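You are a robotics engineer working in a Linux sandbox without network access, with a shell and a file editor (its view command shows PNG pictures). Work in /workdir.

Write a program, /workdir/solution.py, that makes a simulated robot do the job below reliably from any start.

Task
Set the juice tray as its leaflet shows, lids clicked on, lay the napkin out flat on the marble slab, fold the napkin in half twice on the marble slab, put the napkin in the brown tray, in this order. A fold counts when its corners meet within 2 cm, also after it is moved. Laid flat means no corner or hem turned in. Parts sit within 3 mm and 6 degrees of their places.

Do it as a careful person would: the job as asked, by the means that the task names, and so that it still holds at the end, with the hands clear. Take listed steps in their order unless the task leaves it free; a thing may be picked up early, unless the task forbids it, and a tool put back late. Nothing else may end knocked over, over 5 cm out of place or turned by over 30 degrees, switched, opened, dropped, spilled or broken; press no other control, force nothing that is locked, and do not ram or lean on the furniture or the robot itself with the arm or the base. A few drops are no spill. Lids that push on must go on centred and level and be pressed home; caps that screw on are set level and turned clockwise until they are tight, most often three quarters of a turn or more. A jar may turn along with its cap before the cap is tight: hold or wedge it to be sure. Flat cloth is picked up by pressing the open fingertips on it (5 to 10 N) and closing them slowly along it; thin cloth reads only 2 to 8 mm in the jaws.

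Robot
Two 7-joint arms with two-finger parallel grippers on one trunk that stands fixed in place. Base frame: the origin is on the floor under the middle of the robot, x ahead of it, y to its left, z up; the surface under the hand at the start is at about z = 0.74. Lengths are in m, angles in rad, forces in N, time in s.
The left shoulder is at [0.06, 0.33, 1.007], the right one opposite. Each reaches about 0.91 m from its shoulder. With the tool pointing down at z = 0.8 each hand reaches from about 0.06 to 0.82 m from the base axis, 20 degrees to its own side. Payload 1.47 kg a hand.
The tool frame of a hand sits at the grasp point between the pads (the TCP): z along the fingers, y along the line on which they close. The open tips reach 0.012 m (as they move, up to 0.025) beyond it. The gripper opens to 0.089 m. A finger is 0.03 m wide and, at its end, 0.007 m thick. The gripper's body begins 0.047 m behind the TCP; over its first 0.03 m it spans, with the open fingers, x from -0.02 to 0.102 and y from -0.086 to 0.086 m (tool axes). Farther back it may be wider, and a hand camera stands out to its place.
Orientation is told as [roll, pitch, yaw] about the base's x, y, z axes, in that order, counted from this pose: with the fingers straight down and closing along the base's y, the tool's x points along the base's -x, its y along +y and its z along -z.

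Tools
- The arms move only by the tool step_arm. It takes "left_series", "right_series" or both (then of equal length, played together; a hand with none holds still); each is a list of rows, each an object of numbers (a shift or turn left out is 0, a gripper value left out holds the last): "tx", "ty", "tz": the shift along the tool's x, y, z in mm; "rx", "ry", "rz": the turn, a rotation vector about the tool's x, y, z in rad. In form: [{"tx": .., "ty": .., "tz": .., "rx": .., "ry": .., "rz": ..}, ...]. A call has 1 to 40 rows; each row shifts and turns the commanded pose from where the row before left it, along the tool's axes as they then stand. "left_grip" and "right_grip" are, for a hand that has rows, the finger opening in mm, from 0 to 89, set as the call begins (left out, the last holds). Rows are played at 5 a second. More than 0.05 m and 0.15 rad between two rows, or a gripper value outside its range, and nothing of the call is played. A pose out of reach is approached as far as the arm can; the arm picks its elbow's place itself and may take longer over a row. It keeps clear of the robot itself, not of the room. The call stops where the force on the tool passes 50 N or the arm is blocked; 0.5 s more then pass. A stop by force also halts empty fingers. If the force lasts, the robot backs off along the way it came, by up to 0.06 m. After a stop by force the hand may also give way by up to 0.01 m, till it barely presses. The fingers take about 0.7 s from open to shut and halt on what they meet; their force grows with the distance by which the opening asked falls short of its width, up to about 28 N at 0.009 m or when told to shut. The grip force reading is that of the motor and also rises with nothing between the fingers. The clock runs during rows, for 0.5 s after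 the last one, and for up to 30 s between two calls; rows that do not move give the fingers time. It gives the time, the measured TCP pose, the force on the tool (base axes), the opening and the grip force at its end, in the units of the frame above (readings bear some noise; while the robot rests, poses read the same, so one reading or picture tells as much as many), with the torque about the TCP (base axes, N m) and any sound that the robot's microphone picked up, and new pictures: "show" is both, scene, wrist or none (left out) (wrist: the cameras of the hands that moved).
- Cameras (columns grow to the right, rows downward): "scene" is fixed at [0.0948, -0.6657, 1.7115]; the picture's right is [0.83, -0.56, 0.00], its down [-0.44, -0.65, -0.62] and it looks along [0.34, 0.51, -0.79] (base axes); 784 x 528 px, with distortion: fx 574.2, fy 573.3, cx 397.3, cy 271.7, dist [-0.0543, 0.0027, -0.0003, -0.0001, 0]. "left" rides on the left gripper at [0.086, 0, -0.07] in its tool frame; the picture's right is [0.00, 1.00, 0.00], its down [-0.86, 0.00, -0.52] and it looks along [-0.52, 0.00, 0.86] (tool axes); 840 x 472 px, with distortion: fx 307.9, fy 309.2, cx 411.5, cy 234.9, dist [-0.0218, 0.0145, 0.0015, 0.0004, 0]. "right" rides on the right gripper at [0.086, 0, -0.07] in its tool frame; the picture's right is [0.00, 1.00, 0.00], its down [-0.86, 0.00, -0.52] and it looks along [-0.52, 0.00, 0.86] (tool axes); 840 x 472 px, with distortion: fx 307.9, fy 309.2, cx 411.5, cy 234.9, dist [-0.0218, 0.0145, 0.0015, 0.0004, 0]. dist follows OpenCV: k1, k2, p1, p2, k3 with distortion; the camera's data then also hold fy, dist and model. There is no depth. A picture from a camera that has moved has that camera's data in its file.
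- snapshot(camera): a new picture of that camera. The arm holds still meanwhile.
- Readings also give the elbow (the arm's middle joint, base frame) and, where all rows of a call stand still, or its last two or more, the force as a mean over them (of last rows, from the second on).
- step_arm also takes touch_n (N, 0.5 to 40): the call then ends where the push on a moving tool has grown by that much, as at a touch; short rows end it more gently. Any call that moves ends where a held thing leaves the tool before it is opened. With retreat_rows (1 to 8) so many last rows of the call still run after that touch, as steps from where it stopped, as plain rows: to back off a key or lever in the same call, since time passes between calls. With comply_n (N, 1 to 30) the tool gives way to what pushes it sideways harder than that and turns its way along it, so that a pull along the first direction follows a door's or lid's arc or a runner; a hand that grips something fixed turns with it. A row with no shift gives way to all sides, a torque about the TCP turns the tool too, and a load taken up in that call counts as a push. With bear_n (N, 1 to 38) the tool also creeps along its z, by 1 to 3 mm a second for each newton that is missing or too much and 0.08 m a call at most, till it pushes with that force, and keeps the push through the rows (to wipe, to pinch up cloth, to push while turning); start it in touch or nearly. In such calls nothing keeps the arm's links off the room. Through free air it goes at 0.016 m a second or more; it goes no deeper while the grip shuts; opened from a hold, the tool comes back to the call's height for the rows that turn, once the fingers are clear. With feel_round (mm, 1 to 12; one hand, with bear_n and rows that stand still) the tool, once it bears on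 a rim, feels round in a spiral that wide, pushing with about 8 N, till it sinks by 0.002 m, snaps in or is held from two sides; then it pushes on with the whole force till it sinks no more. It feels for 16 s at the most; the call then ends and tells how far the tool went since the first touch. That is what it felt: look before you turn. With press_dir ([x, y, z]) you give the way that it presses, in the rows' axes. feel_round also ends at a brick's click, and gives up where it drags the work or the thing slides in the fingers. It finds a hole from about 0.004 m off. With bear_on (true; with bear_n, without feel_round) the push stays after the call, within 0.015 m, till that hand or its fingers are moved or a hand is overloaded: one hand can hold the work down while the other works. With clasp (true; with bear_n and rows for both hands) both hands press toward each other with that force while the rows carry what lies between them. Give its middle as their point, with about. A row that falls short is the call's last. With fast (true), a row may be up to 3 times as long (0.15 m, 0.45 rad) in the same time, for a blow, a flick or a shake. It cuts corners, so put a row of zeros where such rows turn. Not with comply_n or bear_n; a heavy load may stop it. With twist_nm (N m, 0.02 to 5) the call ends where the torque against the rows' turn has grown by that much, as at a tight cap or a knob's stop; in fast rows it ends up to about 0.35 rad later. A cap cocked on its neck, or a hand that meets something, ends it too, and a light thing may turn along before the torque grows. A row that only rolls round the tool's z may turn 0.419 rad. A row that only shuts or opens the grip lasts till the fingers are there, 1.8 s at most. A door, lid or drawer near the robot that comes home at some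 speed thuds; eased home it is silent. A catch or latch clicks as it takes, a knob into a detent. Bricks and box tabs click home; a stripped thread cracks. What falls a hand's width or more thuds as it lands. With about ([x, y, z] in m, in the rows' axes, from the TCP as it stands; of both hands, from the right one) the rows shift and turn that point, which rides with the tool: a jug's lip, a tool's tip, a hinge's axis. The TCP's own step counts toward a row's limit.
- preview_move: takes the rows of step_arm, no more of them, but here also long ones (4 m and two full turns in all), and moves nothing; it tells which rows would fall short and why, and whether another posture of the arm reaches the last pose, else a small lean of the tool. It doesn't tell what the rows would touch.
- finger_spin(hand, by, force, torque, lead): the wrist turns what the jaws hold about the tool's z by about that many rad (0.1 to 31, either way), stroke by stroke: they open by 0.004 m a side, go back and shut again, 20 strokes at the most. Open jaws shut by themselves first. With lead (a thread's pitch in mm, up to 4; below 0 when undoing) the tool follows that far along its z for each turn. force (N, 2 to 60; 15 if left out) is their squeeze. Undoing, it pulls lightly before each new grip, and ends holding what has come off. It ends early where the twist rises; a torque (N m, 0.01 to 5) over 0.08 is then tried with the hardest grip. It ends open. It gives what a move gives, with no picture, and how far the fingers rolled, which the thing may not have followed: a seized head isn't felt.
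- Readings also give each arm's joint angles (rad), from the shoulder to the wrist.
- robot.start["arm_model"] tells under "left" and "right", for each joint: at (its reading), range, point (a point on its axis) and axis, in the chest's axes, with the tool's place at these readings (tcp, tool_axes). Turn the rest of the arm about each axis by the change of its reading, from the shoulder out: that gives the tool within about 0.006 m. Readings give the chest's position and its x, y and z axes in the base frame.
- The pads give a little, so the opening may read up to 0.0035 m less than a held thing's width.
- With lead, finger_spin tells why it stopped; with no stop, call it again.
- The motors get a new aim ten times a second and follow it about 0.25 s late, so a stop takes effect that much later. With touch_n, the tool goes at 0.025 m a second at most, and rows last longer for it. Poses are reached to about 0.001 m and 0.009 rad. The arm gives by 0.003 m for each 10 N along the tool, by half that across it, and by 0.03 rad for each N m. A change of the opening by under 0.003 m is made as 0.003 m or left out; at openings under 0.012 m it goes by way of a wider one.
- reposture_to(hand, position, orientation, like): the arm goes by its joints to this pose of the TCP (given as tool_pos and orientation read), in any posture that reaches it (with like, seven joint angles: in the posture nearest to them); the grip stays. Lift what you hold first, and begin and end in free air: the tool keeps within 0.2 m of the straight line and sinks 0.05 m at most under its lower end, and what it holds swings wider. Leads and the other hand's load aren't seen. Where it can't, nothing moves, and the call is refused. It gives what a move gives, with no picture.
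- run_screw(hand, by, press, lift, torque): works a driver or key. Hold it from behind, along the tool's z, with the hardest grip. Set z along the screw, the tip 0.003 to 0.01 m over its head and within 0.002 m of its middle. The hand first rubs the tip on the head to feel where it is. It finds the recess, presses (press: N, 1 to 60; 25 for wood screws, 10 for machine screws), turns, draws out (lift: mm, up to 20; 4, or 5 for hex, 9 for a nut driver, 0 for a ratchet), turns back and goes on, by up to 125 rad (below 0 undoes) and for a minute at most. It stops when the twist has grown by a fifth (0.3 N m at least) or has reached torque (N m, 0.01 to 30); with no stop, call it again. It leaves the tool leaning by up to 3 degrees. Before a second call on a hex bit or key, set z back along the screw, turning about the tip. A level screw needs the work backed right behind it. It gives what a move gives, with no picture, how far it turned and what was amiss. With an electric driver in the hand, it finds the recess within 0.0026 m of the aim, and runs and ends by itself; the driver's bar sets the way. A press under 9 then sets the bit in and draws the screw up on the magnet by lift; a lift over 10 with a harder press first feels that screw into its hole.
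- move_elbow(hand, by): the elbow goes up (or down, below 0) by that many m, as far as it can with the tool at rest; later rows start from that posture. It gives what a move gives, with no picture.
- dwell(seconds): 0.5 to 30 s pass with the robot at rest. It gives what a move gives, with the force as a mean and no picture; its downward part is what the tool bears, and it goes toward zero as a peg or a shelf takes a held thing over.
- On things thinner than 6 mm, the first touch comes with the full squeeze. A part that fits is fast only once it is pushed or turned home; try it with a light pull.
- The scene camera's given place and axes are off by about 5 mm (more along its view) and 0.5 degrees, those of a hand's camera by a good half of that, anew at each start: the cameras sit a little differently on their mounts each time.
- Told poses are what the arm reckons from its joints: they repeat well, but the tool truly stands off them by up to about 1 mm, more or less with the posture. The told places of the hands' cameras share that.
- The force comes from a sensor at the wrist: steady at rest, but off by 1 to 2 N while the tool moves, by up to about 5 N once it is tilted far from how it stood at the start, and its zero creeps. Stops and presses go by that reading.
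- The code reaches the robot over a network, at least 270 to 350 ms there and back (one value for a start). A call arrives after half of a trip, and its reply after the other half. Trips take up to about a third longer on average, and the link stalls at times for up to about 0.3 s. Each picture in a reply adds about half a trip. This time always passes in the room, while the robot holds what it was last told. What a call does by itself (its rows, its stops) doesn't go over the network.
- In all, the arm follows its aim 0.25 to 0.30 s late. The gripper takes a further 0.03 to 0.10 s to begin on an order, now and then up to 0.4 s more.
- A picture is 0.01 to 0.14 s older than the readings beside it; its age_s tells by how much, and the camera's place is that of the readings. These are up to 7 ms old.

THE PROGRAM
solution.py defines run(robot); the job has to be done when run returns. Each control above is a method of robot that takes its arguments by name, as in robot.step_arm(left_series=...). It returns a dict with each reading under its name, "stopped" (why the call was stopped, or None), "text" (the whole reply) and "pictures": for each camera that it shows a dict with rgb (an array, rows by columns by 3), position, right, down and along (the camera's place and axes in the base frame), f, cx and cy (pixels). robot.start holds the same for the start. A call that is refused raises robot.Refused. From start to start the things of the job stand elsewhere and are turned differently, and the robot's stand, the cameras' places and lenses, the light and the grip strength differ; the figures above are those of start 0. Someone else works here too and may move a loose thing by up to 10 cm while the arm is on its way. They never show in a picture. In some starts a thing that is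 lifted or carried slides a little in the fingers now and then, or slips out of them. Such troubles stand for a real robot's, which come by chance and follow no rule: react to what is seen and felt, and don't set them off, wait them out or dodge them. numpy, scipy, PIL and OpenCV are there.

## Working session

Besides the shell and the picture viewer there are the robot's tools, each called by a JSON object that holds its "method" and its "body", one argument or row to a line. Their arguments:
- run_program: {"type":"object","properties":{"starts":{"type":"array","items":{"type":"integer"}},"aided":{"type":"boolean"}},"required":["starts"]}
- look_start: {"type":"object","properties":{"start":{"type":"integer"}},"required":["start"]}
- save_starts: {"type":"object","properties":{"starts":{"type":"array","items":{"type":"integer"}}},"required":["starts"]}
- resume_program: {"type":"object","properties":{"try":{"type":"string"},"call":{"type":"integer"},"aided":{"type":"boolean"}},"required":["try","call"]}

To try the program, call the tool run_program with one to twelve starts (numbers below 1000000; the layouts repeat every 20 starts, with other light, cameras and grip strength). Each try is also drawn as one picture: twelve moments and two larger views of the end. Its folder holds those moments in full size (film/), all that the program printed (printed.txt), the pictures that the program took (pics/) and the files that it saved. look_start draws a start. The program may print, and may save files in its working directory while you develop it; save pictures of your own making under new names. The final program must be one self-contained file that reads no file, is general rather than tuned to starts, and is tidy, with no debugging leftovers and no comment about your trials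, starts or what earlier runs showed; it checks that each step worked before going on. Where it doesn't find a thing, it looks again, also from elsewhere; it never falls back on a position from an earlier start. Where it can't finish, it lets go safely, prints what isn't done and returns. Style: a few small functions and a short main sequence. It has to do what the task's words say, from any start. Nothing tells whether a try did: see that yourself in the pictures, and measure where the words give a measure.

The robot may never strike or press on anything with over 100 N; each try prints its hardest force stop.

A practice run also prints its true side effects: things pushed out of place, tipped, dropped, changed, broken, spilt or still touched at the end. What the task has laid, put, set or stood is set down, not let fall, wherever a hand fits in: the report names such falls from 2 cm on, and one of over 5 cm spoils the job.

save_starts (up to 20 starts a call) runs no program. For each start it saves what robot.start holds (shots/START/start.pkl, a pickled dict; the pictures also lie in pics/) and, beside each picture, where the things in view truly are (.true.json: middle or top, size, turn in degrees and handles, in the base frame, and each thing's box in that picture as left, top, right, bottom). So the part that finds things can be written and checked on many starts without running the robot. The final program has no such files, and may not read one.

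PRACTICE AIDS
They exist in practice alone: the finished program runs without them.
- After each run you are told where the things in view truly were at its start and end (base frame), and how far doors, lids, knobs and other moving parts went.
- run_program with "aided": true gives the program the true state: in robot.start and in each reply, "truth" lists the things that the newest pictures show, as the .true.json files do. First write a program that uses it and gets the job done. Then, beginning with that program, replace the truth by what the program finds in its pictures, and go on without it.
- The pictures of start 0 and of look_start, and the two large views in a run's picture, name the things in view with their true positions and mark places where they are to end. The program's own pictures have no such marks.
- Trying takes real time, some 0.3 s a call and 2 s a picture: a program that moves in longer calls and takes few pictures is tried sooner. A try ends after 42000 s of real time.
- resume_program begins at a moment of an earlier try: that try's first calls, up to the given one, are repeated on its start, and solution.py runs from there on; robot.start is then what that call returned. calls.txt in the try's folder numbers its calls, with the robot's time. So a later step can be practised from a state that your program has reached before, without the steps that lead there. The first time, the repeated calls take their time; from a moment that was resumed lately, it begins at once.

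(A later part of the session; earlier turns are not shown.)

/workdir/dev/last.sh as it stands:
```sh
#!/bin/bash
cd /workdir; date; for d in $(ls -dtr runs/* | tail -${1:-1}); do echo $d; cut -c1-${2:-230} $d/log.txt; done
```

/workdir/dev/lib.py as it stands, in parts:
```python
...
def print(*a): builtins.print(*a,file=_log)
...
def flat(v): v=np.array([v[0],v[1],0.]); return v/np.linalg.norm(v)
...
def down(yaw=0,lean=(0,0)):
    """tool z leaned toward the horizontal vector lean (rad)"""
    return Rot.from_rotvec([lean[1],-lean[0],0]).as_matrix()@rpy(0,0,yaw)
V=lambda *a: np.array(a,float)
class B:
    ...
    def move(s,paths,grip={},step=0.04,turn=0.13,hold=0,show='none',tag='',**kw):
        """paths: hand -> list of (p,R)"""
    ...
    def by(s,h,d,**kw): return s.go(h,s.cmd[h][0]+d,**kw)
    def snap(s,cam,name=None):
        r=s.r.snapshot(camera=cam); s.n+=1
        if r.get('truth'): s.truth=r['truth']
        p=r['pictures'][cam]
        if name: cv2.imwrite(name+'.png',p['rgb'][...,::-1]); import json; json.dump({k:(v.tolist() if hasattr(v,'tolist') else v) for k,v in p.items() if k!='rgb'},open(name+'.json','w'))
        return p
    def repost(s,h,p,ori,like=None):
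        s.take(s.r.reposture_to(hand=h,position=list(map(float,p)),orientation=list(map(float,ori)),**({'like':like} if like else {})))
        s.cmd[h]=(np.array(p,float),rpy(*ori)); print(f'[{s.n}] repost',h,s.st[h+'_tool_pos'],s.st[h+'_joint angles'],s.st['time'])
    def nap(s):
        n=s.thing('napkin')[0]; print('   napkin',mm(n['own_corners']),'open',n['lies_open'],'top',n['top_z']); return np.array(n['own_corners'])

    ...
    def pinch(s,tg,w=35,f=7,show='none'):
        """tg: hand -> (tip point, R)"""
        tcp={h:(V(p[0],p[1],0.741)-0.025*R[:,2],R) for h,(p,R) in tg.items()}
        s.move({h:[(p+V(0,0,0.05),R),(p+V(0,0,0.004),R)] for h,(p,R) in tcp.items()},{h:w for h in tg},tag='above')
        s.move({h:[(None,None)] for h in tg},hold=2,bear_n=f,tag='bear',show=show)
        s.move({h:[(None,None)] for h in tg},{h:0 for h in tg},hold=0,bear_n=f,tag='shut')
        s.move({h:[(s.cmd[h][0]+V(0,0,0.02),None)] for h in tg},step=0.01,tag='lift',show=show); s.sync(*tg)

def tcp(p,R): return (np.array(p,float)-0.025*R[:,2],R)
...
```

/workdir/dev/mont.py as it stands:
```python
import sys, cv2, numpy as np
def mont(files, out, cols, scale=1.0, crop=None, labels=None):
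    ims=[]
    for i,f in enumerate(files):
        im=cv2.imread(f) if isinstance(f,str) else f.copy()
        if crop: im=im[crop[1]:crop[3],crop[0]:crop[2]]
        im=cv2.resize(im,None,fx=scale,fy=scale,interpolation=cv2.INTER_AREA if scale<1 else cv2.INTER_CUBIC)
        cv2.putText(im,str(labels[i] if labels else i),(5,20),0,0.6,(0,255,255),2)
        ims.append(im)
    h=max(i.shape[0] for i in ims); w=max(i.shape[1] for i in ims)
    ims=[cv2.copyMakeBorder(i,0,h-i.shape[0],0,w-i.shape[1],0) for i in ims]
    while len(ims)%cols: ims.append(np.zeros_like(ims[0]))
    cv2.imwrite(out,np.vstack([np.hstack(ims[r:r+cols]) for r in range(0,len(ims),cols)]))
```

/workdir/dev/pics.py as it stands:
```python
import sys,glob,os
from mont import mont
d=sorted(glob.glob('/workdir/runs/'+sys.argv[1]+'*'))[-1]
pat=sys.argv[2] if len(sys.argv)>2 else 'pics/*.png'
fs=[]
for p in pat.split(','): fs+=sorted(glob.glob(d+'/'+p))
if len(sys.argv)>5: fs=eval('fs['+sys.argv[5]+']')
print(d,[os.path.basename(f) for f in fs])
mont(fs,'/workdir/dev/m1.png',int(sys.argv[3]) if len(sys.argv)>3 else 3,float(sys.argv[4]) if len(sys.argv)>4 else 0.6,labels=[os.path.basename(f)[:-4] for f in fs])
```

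{"method": "resume_program", "body": {
  "try": "006_start7",
  "call": 24,
  "aided": true
}}

```text
start 7: the program ran to its end; ended at 97 s after 13 calls; force stops 0; side effects: none; picture: runs/011_start7/film.png
truly, at the start (base frame, m): white spice shaker middle [0.487, -0.423, 0.767], turned 169.0 degrees; green juice cup middle [0.209, -0.042, 0.782], turned 42.0 degrees; steel straw middle [0.387, -0.398, 0.82], turned -82.0 degrees; orange juice cup middle [0.252, -0.136, 0.782], turned -69.0 degrees; steel straw middle [0.431, -0.392, 0.82], turned -82.0 degrees; green cup lid middle [0.287, -0.329, 0.754], turned -74.0 degrees; orange cup lid middle [0.235, -0.245, 0.754], turned -88.0 degrees; napkin middle [0.519, 0.201, 0.755], its own corners [[0.593, 0.254, 0.757], [0.625, 0.206, 0.741], [0.556, 0.066, 0.747], [0.391, 0.229, 0.741]], 41% lying open; marble slab top [0.365, 0.175, 0.74], turned -90.0 degrees; brown tray top [0.445, -0.135, 0.746], turned -90.0 degrees; brown tray middle [0.445, -0.19, 0.751], turned -90.0 degrees; steel straw holder middle [0.409, -0.395, 0.762], turned -82.0 degrees; leaflet middle [0.707, -0.221, 0.873], turned -83.0 degrees; green pusher middle [0.42, -0.51, 0.781], turned -90.0 degrees; black pulp beaker middle [0.255, -0.472, 0.767], turned -90.0 degrees; green froth sieve middle [0.34, -0.505, 0.752], turned -90.0 degrees
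truly, at the end (base frame, m): white spice shaker middle [0.487, -0.423, 0.767], turned 169.0 degrees; green juice cup middle [0.209, -0.042, 0.782], turned 42.0 degrees; steel straw middle [0.387, -0.398, 0.82], turned -82.0 degrees; orange juice cup middle [0.252, -0.136, 0.782], turned -69.0 degrees; steel straw middle [0.431, -0.392, 0.82], turned -82.0 degrees; green cup lid middle [0.287, -0.329, 0.754], turned -74.0 degrees; orange cup lid middle [0.235, -0.245, 0.754], turned -88.0 degrees; napkin middle [0.371, 0.162, 0.743], its own corners [[0.457, 0.303, 0.741], [0.445, 0.034, 0.741], [0.367, 0.013, 0.743], [0.444, 0.27, 0.741]], 54% lying open; marble slab top [0.365, 0.175, 0.74], turned -90.0 degrees; brown tray top [0.445, -0.135, 0.746], turned -90.0 degrees; brown tray middle [0.445, -0.19, 0.751], turned -90.0 degrees
```

```bash
cd /workdir/dev; ./last.sh 1 215 | grep -v 'repost\|above'; python3 pics.py 011 'pics/*.png' 4 0.5 1:
```

```text
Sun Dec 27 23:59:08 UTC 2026
runs/011_start7
   napkin [[496,292,741],[458,23,742],[203,57,741],[227,298,744]] open 0.95 top 0.757
[2]  t=68.7 | r [326,64,900] e[0,1,0] F[-0.2, -0.2, 0.0] w=39.7 gf=0.1   wall 10
[4] bear t=73.0 | l [359,288,766] e[1,-1,-4] F[-1.2, -0.7, 9.7] w=40.3 gf=1.0 | r [326,65,766] e[0,1,-4] F[-1.4, -1.1, 8.5] w=40.3 gf=1.2   wall 25
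[5] shut t=78.9 | l [359,289,767] e[0,1,1] F[-0.2, -0.6, 5.9] w=2.3 gf=4.0 | r [327,65,767] e[1,0,1] F[0.7, 0.5, 5.6] w=2.1 gf=24.9   wall 74
[6] lift t=80.1 | l [356,289,784] e[-3,0,-3] F[0.2, -0.4, -0.2] w=2.3 gf=3.8 | r [326,64,784] e[-1,-2,-3] F[-0.3, -0.1, -0.3] w=2.1 gf=24.8   wall 86
   napkin [[476,294,741],[437,24,741],[234,41,741],[245,301,741]] open 0.81 top 0.775
[7]  t=82.6 | l [358,290,937] e[0,0,1] F[0.0, -0.3, 0.1] w=2.3 gf=3.8 | r [326,63,936] e[0,-1,0] F[-0.3, -0.1, -0.1] w=2.1 gf=25.1   wall 106
[8]  t=85.5 | l [516,290,936] e[1,0,1] F[0.0, -0.1, -0.4] w=2.3 gf=4.0 | r [515,61,934] e[0,0,-1] F[-0.3, 0.1, -0.1] w=2.1 gf=25.0   wall 131
   napkin [[546,309,794],[522,39,789],[524,30,846],[521,278,797]] open 0.15 top 0.928
[9]  t=91.2 | l [323,289,775] e[0,-1,1] F[0.7, -0.2, 0.3] w=2.3 gf=4.4 | r [323,61,774] e[0,0,0] F[0.0, 0.0, 0.3] w=2.1 gf=25.0   wall 179
   napkin [[455,309,741],[450,35,741],[380,15,741],[444,275,741]] open 0.5 top 0.77
[10]  t=93.2 | l [323,289,775] e[0,0,1] F[0.4, -0.2, 0.4] w=25.2 gf=0.1 | r [323,61,773] e[0,0,-1] F[0.3, 0.0, 1.3] w=24.8 gf=0.0   wall 197
   napkin [[457,304,741],[446,34,741],[369,14,743],[444,270,741]] open 0.53 top 0.76
[11]  t=94.7 | l [316,290,793] e[-49,175,-167] F[-0.1, -0.6, -0.1] w=25.2 gf=0.1 | r [312,60,798] e[47,236,-162] F[-0.5, 0.3, 0.3] w=25.2 gf=0.1  {'left hand out of reach, approached as far as the arm can': "row 1 (
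[12]  t=96.1 | l [316,290,793] e[0,0,0] F[-0.2, -0.6, -0.1] w=88.8 gf=0.1   wall 209
   napkin [[457,303,741],[445,34,741],[367,13,743],[444,270,741]] open 0.54 top 0.763
/workdir/runs/011_start7 ['046_left.png', '046_right.png', '046_scene.png', '047_left.png', '047_right.png', '049_left.png', '049_right.png', '052_left.png']
```

View /workdir/dev/m1.png

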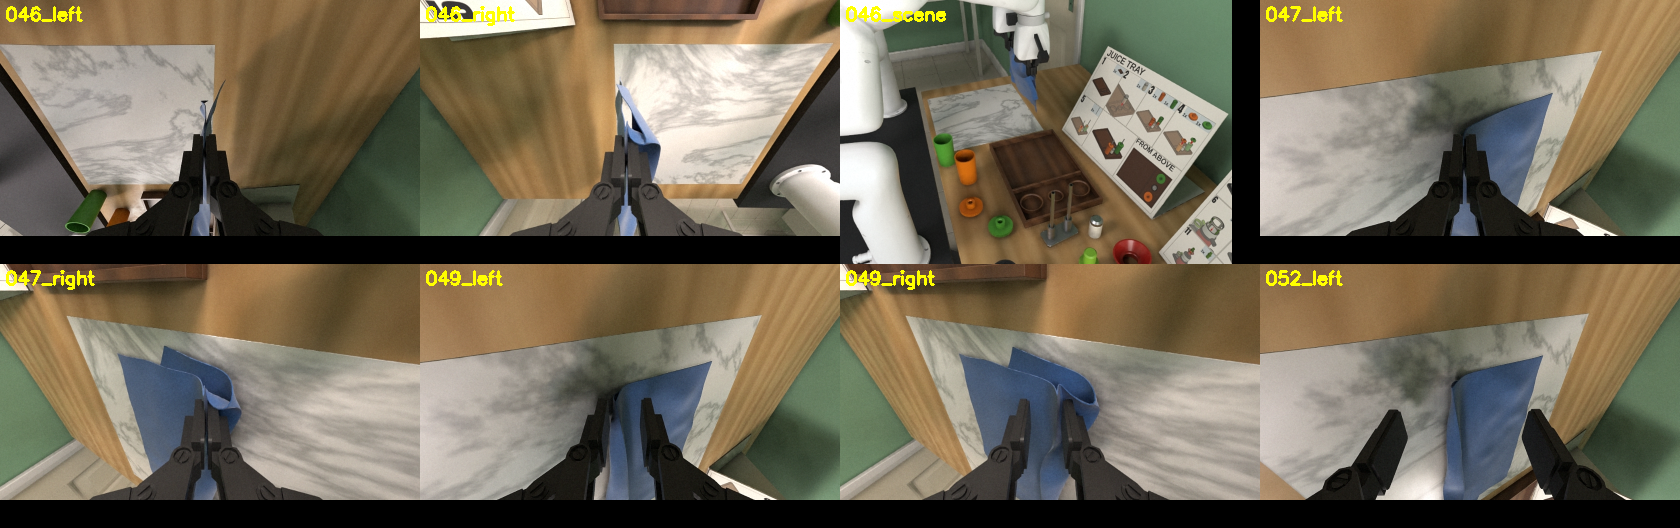

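```bash
cd /workdir/dev; python3 - <<'E'
from mont import mont
P='/workdir/runs/011_start7/pics/'
mont([P+f for f in ['046_right.png','047_right.png','046_left.png']],'m1.png',3,1.7,crop=(230,130,600,472))
E
```

```text
(no output)
```

View /workdir/dev/m1.png

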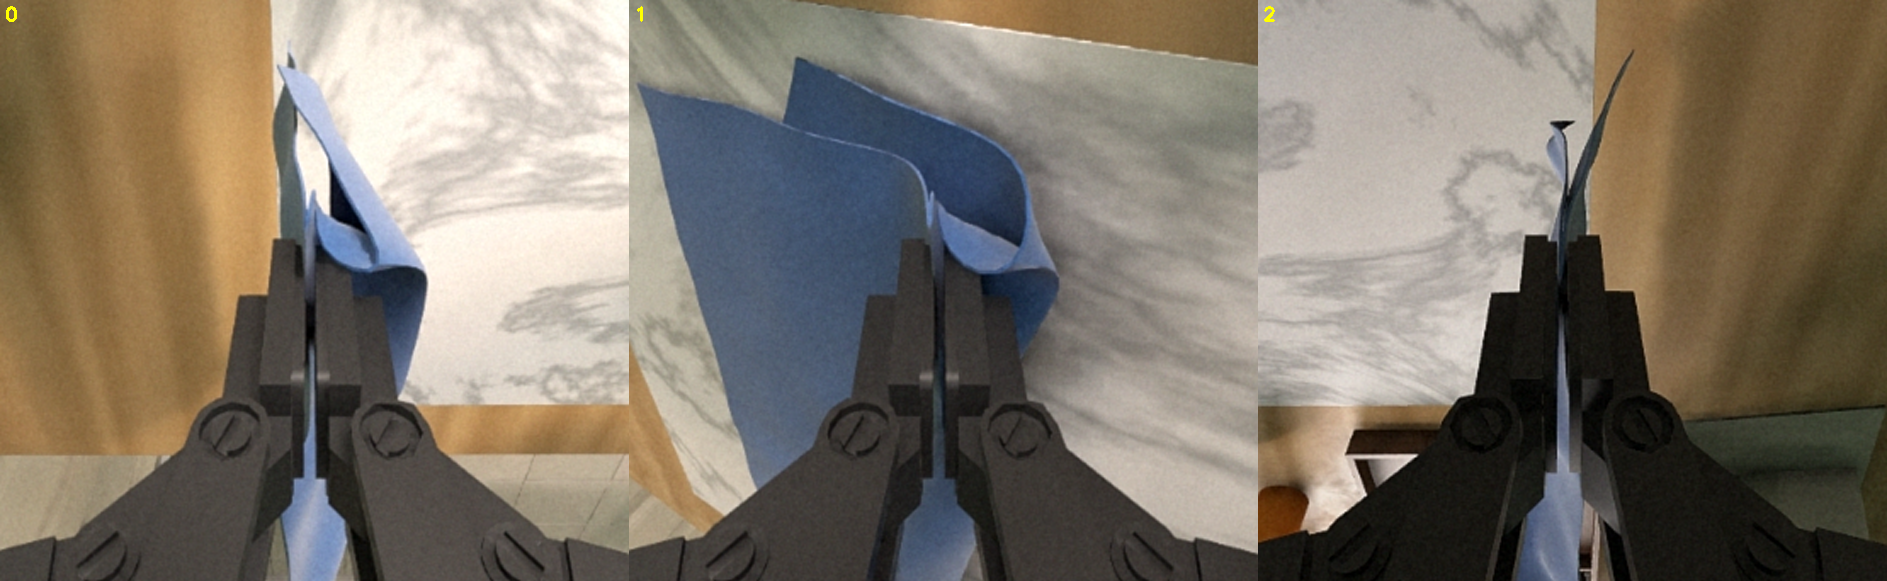

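```bash
cd /workdir; cat > solution.py <<'E'
import sys; sys.path.insert(0,'/workdir/dev')
from lib import *
def run(robot):
    b=B(robot)
    S=V(0.365,0.175,0.74)
    oc=b.nap(); oc[:,2]=0.741
    FL,FR=oc[0],oc[1]
    u=flat(FR-FL); n=V(u[1],-u[0],0)   # n toward robot
    ang=np.arctan2(-n[1],-n[0]); L=0.273
    yl,yr=(-1.57,1.57)
    b.repost('left',[0.45,0.32,0.92],[0,0,yl],like=[0,0,0,1.9,0,1.4,3.14+yl])
    RL,RR=down(ang+yl),down(ang+yr)
    b.move({'left':[(V(0.27,0.29,0.79),RL)],'right':[(V(0.23,0.09,0.79),RR)]},{'left':89,'right':89},show='wrist')
    H=('left','right')
    for a,s,w,f in [(L/2,0.022,36,3),(L/2-0.05,0.022,36,5),(L/2+0.04,0.012,44,2)]:
        print('---',a,s,w,f)
        PL,PR=FL+n*a+u*s,FR+n*a-u*s
        b.pinch({'left':(PL,RL),'right':(PR,RR)},w=w,f=f)
        b.move({'left':[tcp(PL+V(0,0,0.09),RL)],'right':[tcp(PR+V(0,0,0.09),RR)]},step=0.02,show='wrist'); b.nap()
        b.move({'left':[tcp(PL+V(0,0,0.003),RL)],'right':[tcp(PR+V(0,0,0.003),RR)]},step=0.02)
        b.move({h:[(None,None)] for h in H},{h:60 for h in H})
        b.move({h:[(b.cmd[h][0]+V(0,0,0.05),None)] for h in H},show='wrist'); b.nap()
E
```

```text
(no output)
```

{"method": "resume_program", "body": {
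  "try": "006_start7",
  "call": 24,
  "aided": true
}}

```text
start 7: the program ran to its end; ended at 114 s after 26 calls; force stops 0; side effects: none; picture: runs/012_start7/film.png
truly, at the start (base frame, m): white spice shaker middle [0.487, -0.423, 0.767], turned 169.0 degrees; green juice cup middle [0.209, -0.042, 0.782], turned 42.0 degrees; steel straw middle [0.387, -0.398, 0.82], turned -82.0 degrees; orange juice cup middle [0.252, -0.136, 0.782], turned -69.0 degrees; steel straw middle [0.431, -0.392, 0.82], turned -82.0 degrees; green cup lid middle [0.287, -0.329, 0.754], turned -74.0 degrees; orange cup lid middle [0.235, -0.245, 0.754], turned -88.0 degrees; napkin middle [0.519, 0.201, 0.755], its own corners [[0.593, 0.254, 0.757], [0.625, 0.206, 0.741], [0.556, 0.066, 0.747], [0.391, 0.229, 0.741]], 41% lying open; marble slab top [0.365, 0.175, 0.74], turned -90.0 degrees; brown tray top [0.445, -0.135, 0.746], turned -90.0 degrees; brown tray middle [0.445, -0.19, 0.751], turned -90.0 degrees; steel straw holder middle [0.409, -0.395, 0.762], turned -82.0 degrees; leaflet middle [0.707, -0.221, 0.873], turned -83.0 degrees; green pusher middle [0.42, -0.51, 0.781], turned -90.0 degrees; black pulp beaker middle [0.255, -0.472, 0.767], turned -90.0 degrees; green froth sieve middle [0.34, -0.505, 0.752], turned -90.0 degrees
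truly, at the end (base frame, m): white spice shaker middle [0.487, -0.423, 0.767], turned 169.0 degrees; green juice cup middle [0.209, -0.042, 0.782], turned 42.0 degrees; steel straw middle [0.387, -0.398, 0.82], turned -82.0 degrees; orange juice cup middle [0.252, -0.136, 0.782], turned -69.0 degrees; steel straw middle [0.431, -0.392, 0.82], turned -82.0 degrees; green cup lid middle [0.287, -0.329, 0.754], turned -74.0 degrees; orange cup lid middle [0.235, -0.245, 0.754], turned -88.0 degrees; napkin middle [0.343, 0.179, 0.748], its own corners [[0.416, 0.317, 0.745], [0.391, 0.095, 0.741], [0.227, 0.055, 0.741], [0.314, 0.304, 0.741]], 52% lying open; brown tray top [0.445, -0.135, 0.746], turned -90.0 degrees; brown tray middle [0.445, -0.19, 0.751], turned -90.0 degrees
```

```bash
cd /workdir/dev; ./last.sh 1 215 | grep  'bear\|shut\|lift\|napkin\|---'; python3 - <<'E'
from mont import mont
import glob
fs=sorted(glob.glob('/workdir/runs/012*/pics/*.png'))[1:]
mont(fs,'m1.png',4,0.8,crop=(120,40,720,400),labels=[f[-13:-4] for f in fs])
E
```

```text
   napkin [[496,292,741],[458,23,742],[203,57,741],[227,298,744]] open 0.95 top 0.757
--- 0.1365 0.022 36 3
[4] bear t=72.6 | l [358,289,766] e[0,-1,-4] F[-0.4, -0.2, 1.3] w=35.7 gf=0.1 | r [326,64,767] e[0,0,-3] F[-0.3, 0.0, 0.2] w=36.3 gf=0.0   wall 32
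[5] shut t=78.5 | l [358,289,767] e[0,0,0] F[-0.7, -0.4, 3.0] w=2.3 gf=8.2 | r [326,64,766] e[0,0,-1] F[-0.3, 0.0, 2.9] w=0.0 gf=18.6   wall 96
[6] lift t=79.8 | l [357,289,786] e[-1,0,-1] F[-0.1, -0.2, -0.1] w=2.3 gf=8.9 | r [326,63,784] e[0,-1,-1] F[-0.5, 0.0, -0.1] w=0.0 gf=19.0   wall 112
   napkin [[408,342,743],[461,73,741],[208,103,741],[322,328,741]] open 0.69 top 0.846
   napkin [[439,333,741],[462,62,741],[206,113,741],[347,326,742]] open 0.7 top 0.781
--- 0.08650000000000001 0.022 36 5
[12] bear t=90.2 | l [408,282,769] e[1,0,-1] F[-0.5, -0.6, 4.7] w=36.7 gf=1.4 | r [376,57,766] e[1,0,-4] F[-0.7, -0.5, 3.9] w=35.9 gf=0.1   wall 215
[13] shut t=91.7 | l [408,282,769] e[0,0,0] F[0.2, -0.7, 4.8] w=1.7 gf=25.5 | r [376,58,766] e[0,1,0] F[-1.0, -0.1, 5.3] w=2.1 gf=25.2   wall 238
[14] lift t=92.9 | l [407,282,787] e[-2,-1,-3] F[0.0, -0.4, -0.3] w=1.7 gf=24.9 | r [375,57,784] e[-1,-2,-2] F[-0.3, 0.2, 0.0] w=2.1 gf=25.1   wall 257
   napkin [[424,331,805],[377,71,762],[255,75,741],[340,316,741]] open 0.45 top 0.846
   napkin [[425,327,742],[402,103,741],[250,78,741],[331,321,742]] open 0.5 top 0.779
--- 0.17650000000000002 0.012 44 2
[20] bear t=103.4 | l [320,305,768] e[0,0,-2] F[0.2, -0.1, 0.3] w=43.7 gf=0.0 | r [285,60,768] e[0,0,-3] F[-0.1, -0.1, 0.3] w=44.1 gf=0.0   wall 355
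[21] shut t=105.6 | l [320,305,767] e[1,0,-1] F[-0.3, -0.5, 2.3] w=0.0 gf=20.4 | r [285,60,767] e[0,0,0] F[-0.4, 0.1, 2.5] w=1.7 gf=24.9   wall 381
[22] lift t=106.9 | l [320,305,786] e[-1,0,-1] F[0.0, -0.5, -0.3] w=0.0 gf=20.5 | r [285,59,787] e[0,0,-1] F[-0.4, 0.0, 0.0] w=1.7 gf=24.7   wall 397
   napkin [[410,320,743],[390,95,741],[257,55,804],[299,298,741]] open 0.48 top 0.844
   napkin [[416,317,745],[391,95,741],[227,55,741],[314,304,741]] open 0.52 top 0.775
```

View /workdir/dev/m1.png

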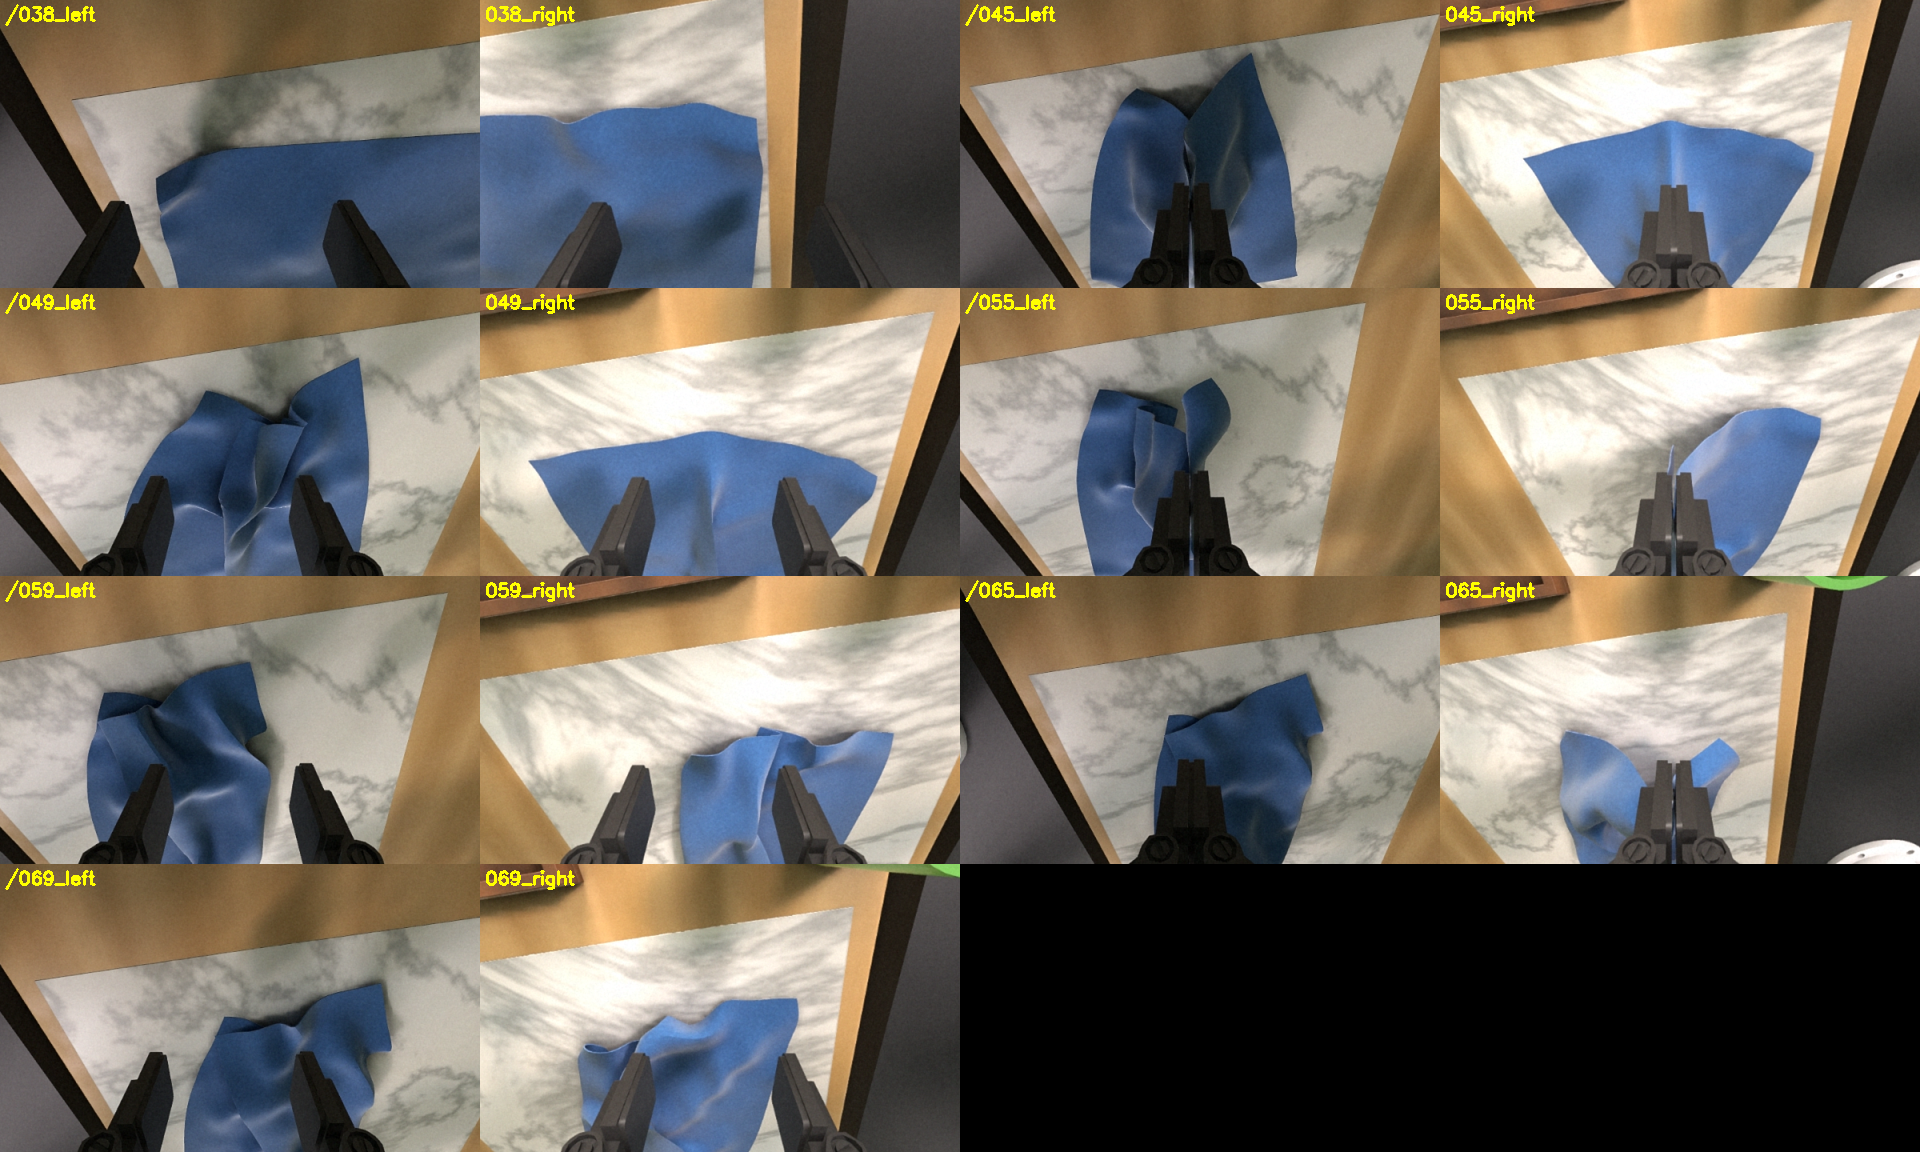

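```bash
cd /workdir; cat > solution.py <<'E'
import sys; sys.path.insert(0,'/workdir/dev')
from lib import *
def run(robot):
    b=B(robot)
    S=V(0.365,0.175,0.74)
    oc=b.nap(); oc[:,2]=0.741
    b.repost('left',[0.35,0.32,0.92],[0,0,-1.57],like=[0,0,0,1.9,0,1.4,1.57])
    Rv=down(-1.57,(0,-0.75))
    b.move({'left':[(V(0.26,0.29,0.86),Rv),(V(0.26,0.29,0.795),Rv)],'right':[(V(0.30,0.12,0.9),down(1.57)),(V(0.30,0.12,0.80),down(1.57))]},{'left':89,'right':0})
    b.snap('left','a')
    R=down(-0.8)
    b.move({'left':[(V(0.26,0.29,0.83),Rv),(V(0.262,0.285,0.80),R),(V(0.262,0.285,0.769),R)],'right':[(V(0.30,0.12,0.8),None),(V(0.30,0.12,0.8),None),(V(0.30,0.12,0.769),None)]},{'left':0})
    b.move({h:[(None,None)] for h in ('left','right')},hold=5,bear_n=4,tag='bear'); b.nap()
    b.by('left',V(-0.015,0.02,0),step=0.005,bear_n=2); b.nap()
    b.by('left',V(-0.02,0.025,0),step=0.005,bear_n=2); b.nap()
    b.move({'left':[(V(0.26,0.30,0.83),R),(V(0.26,0.29,0.83),Rv),(V(0.26,0.29,0.795),Rv)],'right':[(V(0.30,0.12,0.9),None)]*3},{'left':89})
    b.snap('left','b'); b.nap()
    b.move({'left':[(S+V(0.0,-0.06,0.22),down(-1.57,(0,0.4)))],'right':[(S+V(-0.1,-0.35,0.22),down(1.57))]})
    b.snap('left','top')
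E
```

```text
(no output)
```

{"method": "resume_program", "body": {
  "try": "006_start7",
  "call": 24,
  "aided": true
}}

```text
start 7: the program ran to its end; ended at 87 s after 11 calls; force stops 0; side effects: none; picture: runs/013_start7/film.png
truly, at the start (base frame, m): white spice shaker middle [0.487, -0.423, 0.767], turned 169.0 degrees; green juice cup middle [0.209, -0.042, 0.782], turned 42.0 degrees; steel straw middle [0.387, -0.398, 0.82], turned -82.0 degrees; orange juice cup middle [0.252, -0.136, 0.782], turned -69.0 degrees; steel straw middle [0.431, -0.392, 0.82], turned -82.0 degrees; green cup lid middle [0.287, -0.329, 0.754], turned -74.0 degrees; orange cup lid middle [0.235, -0.245, 0.754], turned -88.0 degrees; napkin middle [0.519, 0.201, 0.755], its own corners [[0.593, 0.254, 0.757], [0.625, 0.206, 0.741], [0.556, 0.066, 0.747], [0.391, 0.229, 0.741]], 41% lying open; marble slab top [0.365, 0.175, 0.74], turned -90.0 degrees; brown tray top [0.445, -0.135, 0.746], turned -90.0 degrees; brown tray middle [0.445, -0.19, 0.751], turned -90.0 degrees; steel straw holder middle [0.409, -0.395, 0.762], turned -82.0 degrees; leaflet middle [0.707, -0.221, 0.873], turned -83.0 degrees; green pusher middle [0.42, -0.51, 0.781], turned -90.0 degrees; black pulp beaker middle [0.255, -0.472, 0.767], turned -90.0 degrees; green froth sieve middle [0.34, -0.505, 0.752], turned -90.0 degrees
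truly, at the end (base frame, m): white spice shaker middle [0.487, -0.423, 0.767], turned 169.0 degrees; green juice cup middle [0.209, -0.042, 0.782], turned 42.0 degrees; steel straw middle [0.387, -0.398, 0.82], turned -82.0 degrees; orange juice cup middle [0.252, -0.136, 0.782], turned -69.0 degrees; steel straw middle [0.431, -0.392, 0.82], turned -82.0 degrees; green cup lid middle [0.287, -0.329, 0.754], turned -74.0 degrees; orange cup lid middle [0.235, -0.245, 0.754], turned -88.0 degrees; napkin middle [0.337, 0.179, 0.741], its own corners [[0.484, 0.305, 0.741], [0.461, 0.035, 0.741], [0.196, 0.066, 0.741], [0.215, 0.321, 0.741]], 97% lying open; marble slab top [0.365, 0.175, 0.74], turned -90.0 degrees; brown tray top [0.445, -0.135, 0.746], turned -90.0 degrees; brown tray middle [0.445, -0.19, 0.751], turned -90.0 degrees; steel straw holder middle [0.409, -0.395, 0.762], turned -82.0 degrees; black pulp beaker middle [0.255, -0.472, 0.767], turned -90.0 degrees; green froth sieve middle [0.34, -0.505, 0.752], turned -90.0 degrees; green pusher middle [0.42, -0.51, 0.781], turned -90.0 degrees
```

```bash
cd /workdir/dev; ./last.sh 1 180; python3 pics.py 013 'a.png,b.png,top.png' 3 0.75
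```

```text
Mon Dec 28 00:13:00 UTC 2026
runs/013_start7
   napkin [[496,292,741],[458,23,742],[203,57,741],[227,298,744]] open 0.95 top 0.757
[1] repost left [0.3496, 0.3199, 0.9198] [-0.468, -0.654, 0.469, 2.698, 0.325, 1.066, 1.328] 66.3
[2]  t=69.0 | l [260,290,795] e[1,0,0] F[0.3, 0.0, 0.3] w=88.8 gf=0.1 | r [300,120,800] e[0,0,0] F[-0.4, 0.0, 0.2] w=0.0 gf=20.1   wall 21
[4]  t=74.1 | l [262,284,768] e[0,-1,-1] F[0.4, -0.2, -0.3] w=0.0 gf=19.7 | r [299,120,769] e[-1,0,0] F[-0.2, -0.1, 0.0] w=0.0 gf=20.2   wall 38
[5] bear t=76.2 | l [263,285,766] e[1,0,-3] F[0.1, -0.6, 4.6] w=0.0 gf=19.2 | r [300,120,766] e[0,1,-3] F[-0.1, -0.9, 4.1] w=0.0 gf=20.5   wall 59
   napkin [[496,292,741],[459,23,742],[202,57,741],[224,310,741]] open 0.96 top 0.751
[6]  t=78.0 | l [252,298,766] e[4,-7,0] F[0.1, -0.9, 0.2] w=0.0 gf=19.1  {'left hand out of reach, approached as far as the arm can': "row 4 (row 4: the arm would meet the robot's 
   napkin [[484,304,741],[463,33,742],[197,63,741],[213,322,741]] open 0.96 top 0.749
[7]  t=79.0 | l [252,299,766] e[20,-24,0] F[0.9, -0.8, 3.3] w=0.0 gf=19.4  {'left hand out of reach, approached as far as the arm can': "row 1 (row 1: the arm would meet the robot'
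   napkin [[483,305,741],[463,34,741],[197,64,741],[213,323,741]] open 0.95 top 0.749
[8]  t=82.7 | l [259,291,794] e[-1,1,-1] F[0.3, 0.0, -0.2] w=88.4 gf=0.1 | r [300,120,897] e[0,0,-3] F[-0.1, 0.0, 0.0] w=0.0 gf=20.4   wall 100
   napkin [[484,305,741],[461,35,741],[196,66,741],[215,321,741]] open 0.97 top 0.748
[10]  t=86.0 | l [365,116,960] e[0,1,0] F[0.6, 0.5, 0.0] w=88.4 gf=0.1 | r [265,-174,960] e[0,1,0] F[-0.6, 0.3, 0.0] w=0.0 gf=20.7   wall 109
/workdir/runs/013_start7 ['a.png', 'b.png', 'top.png']
```

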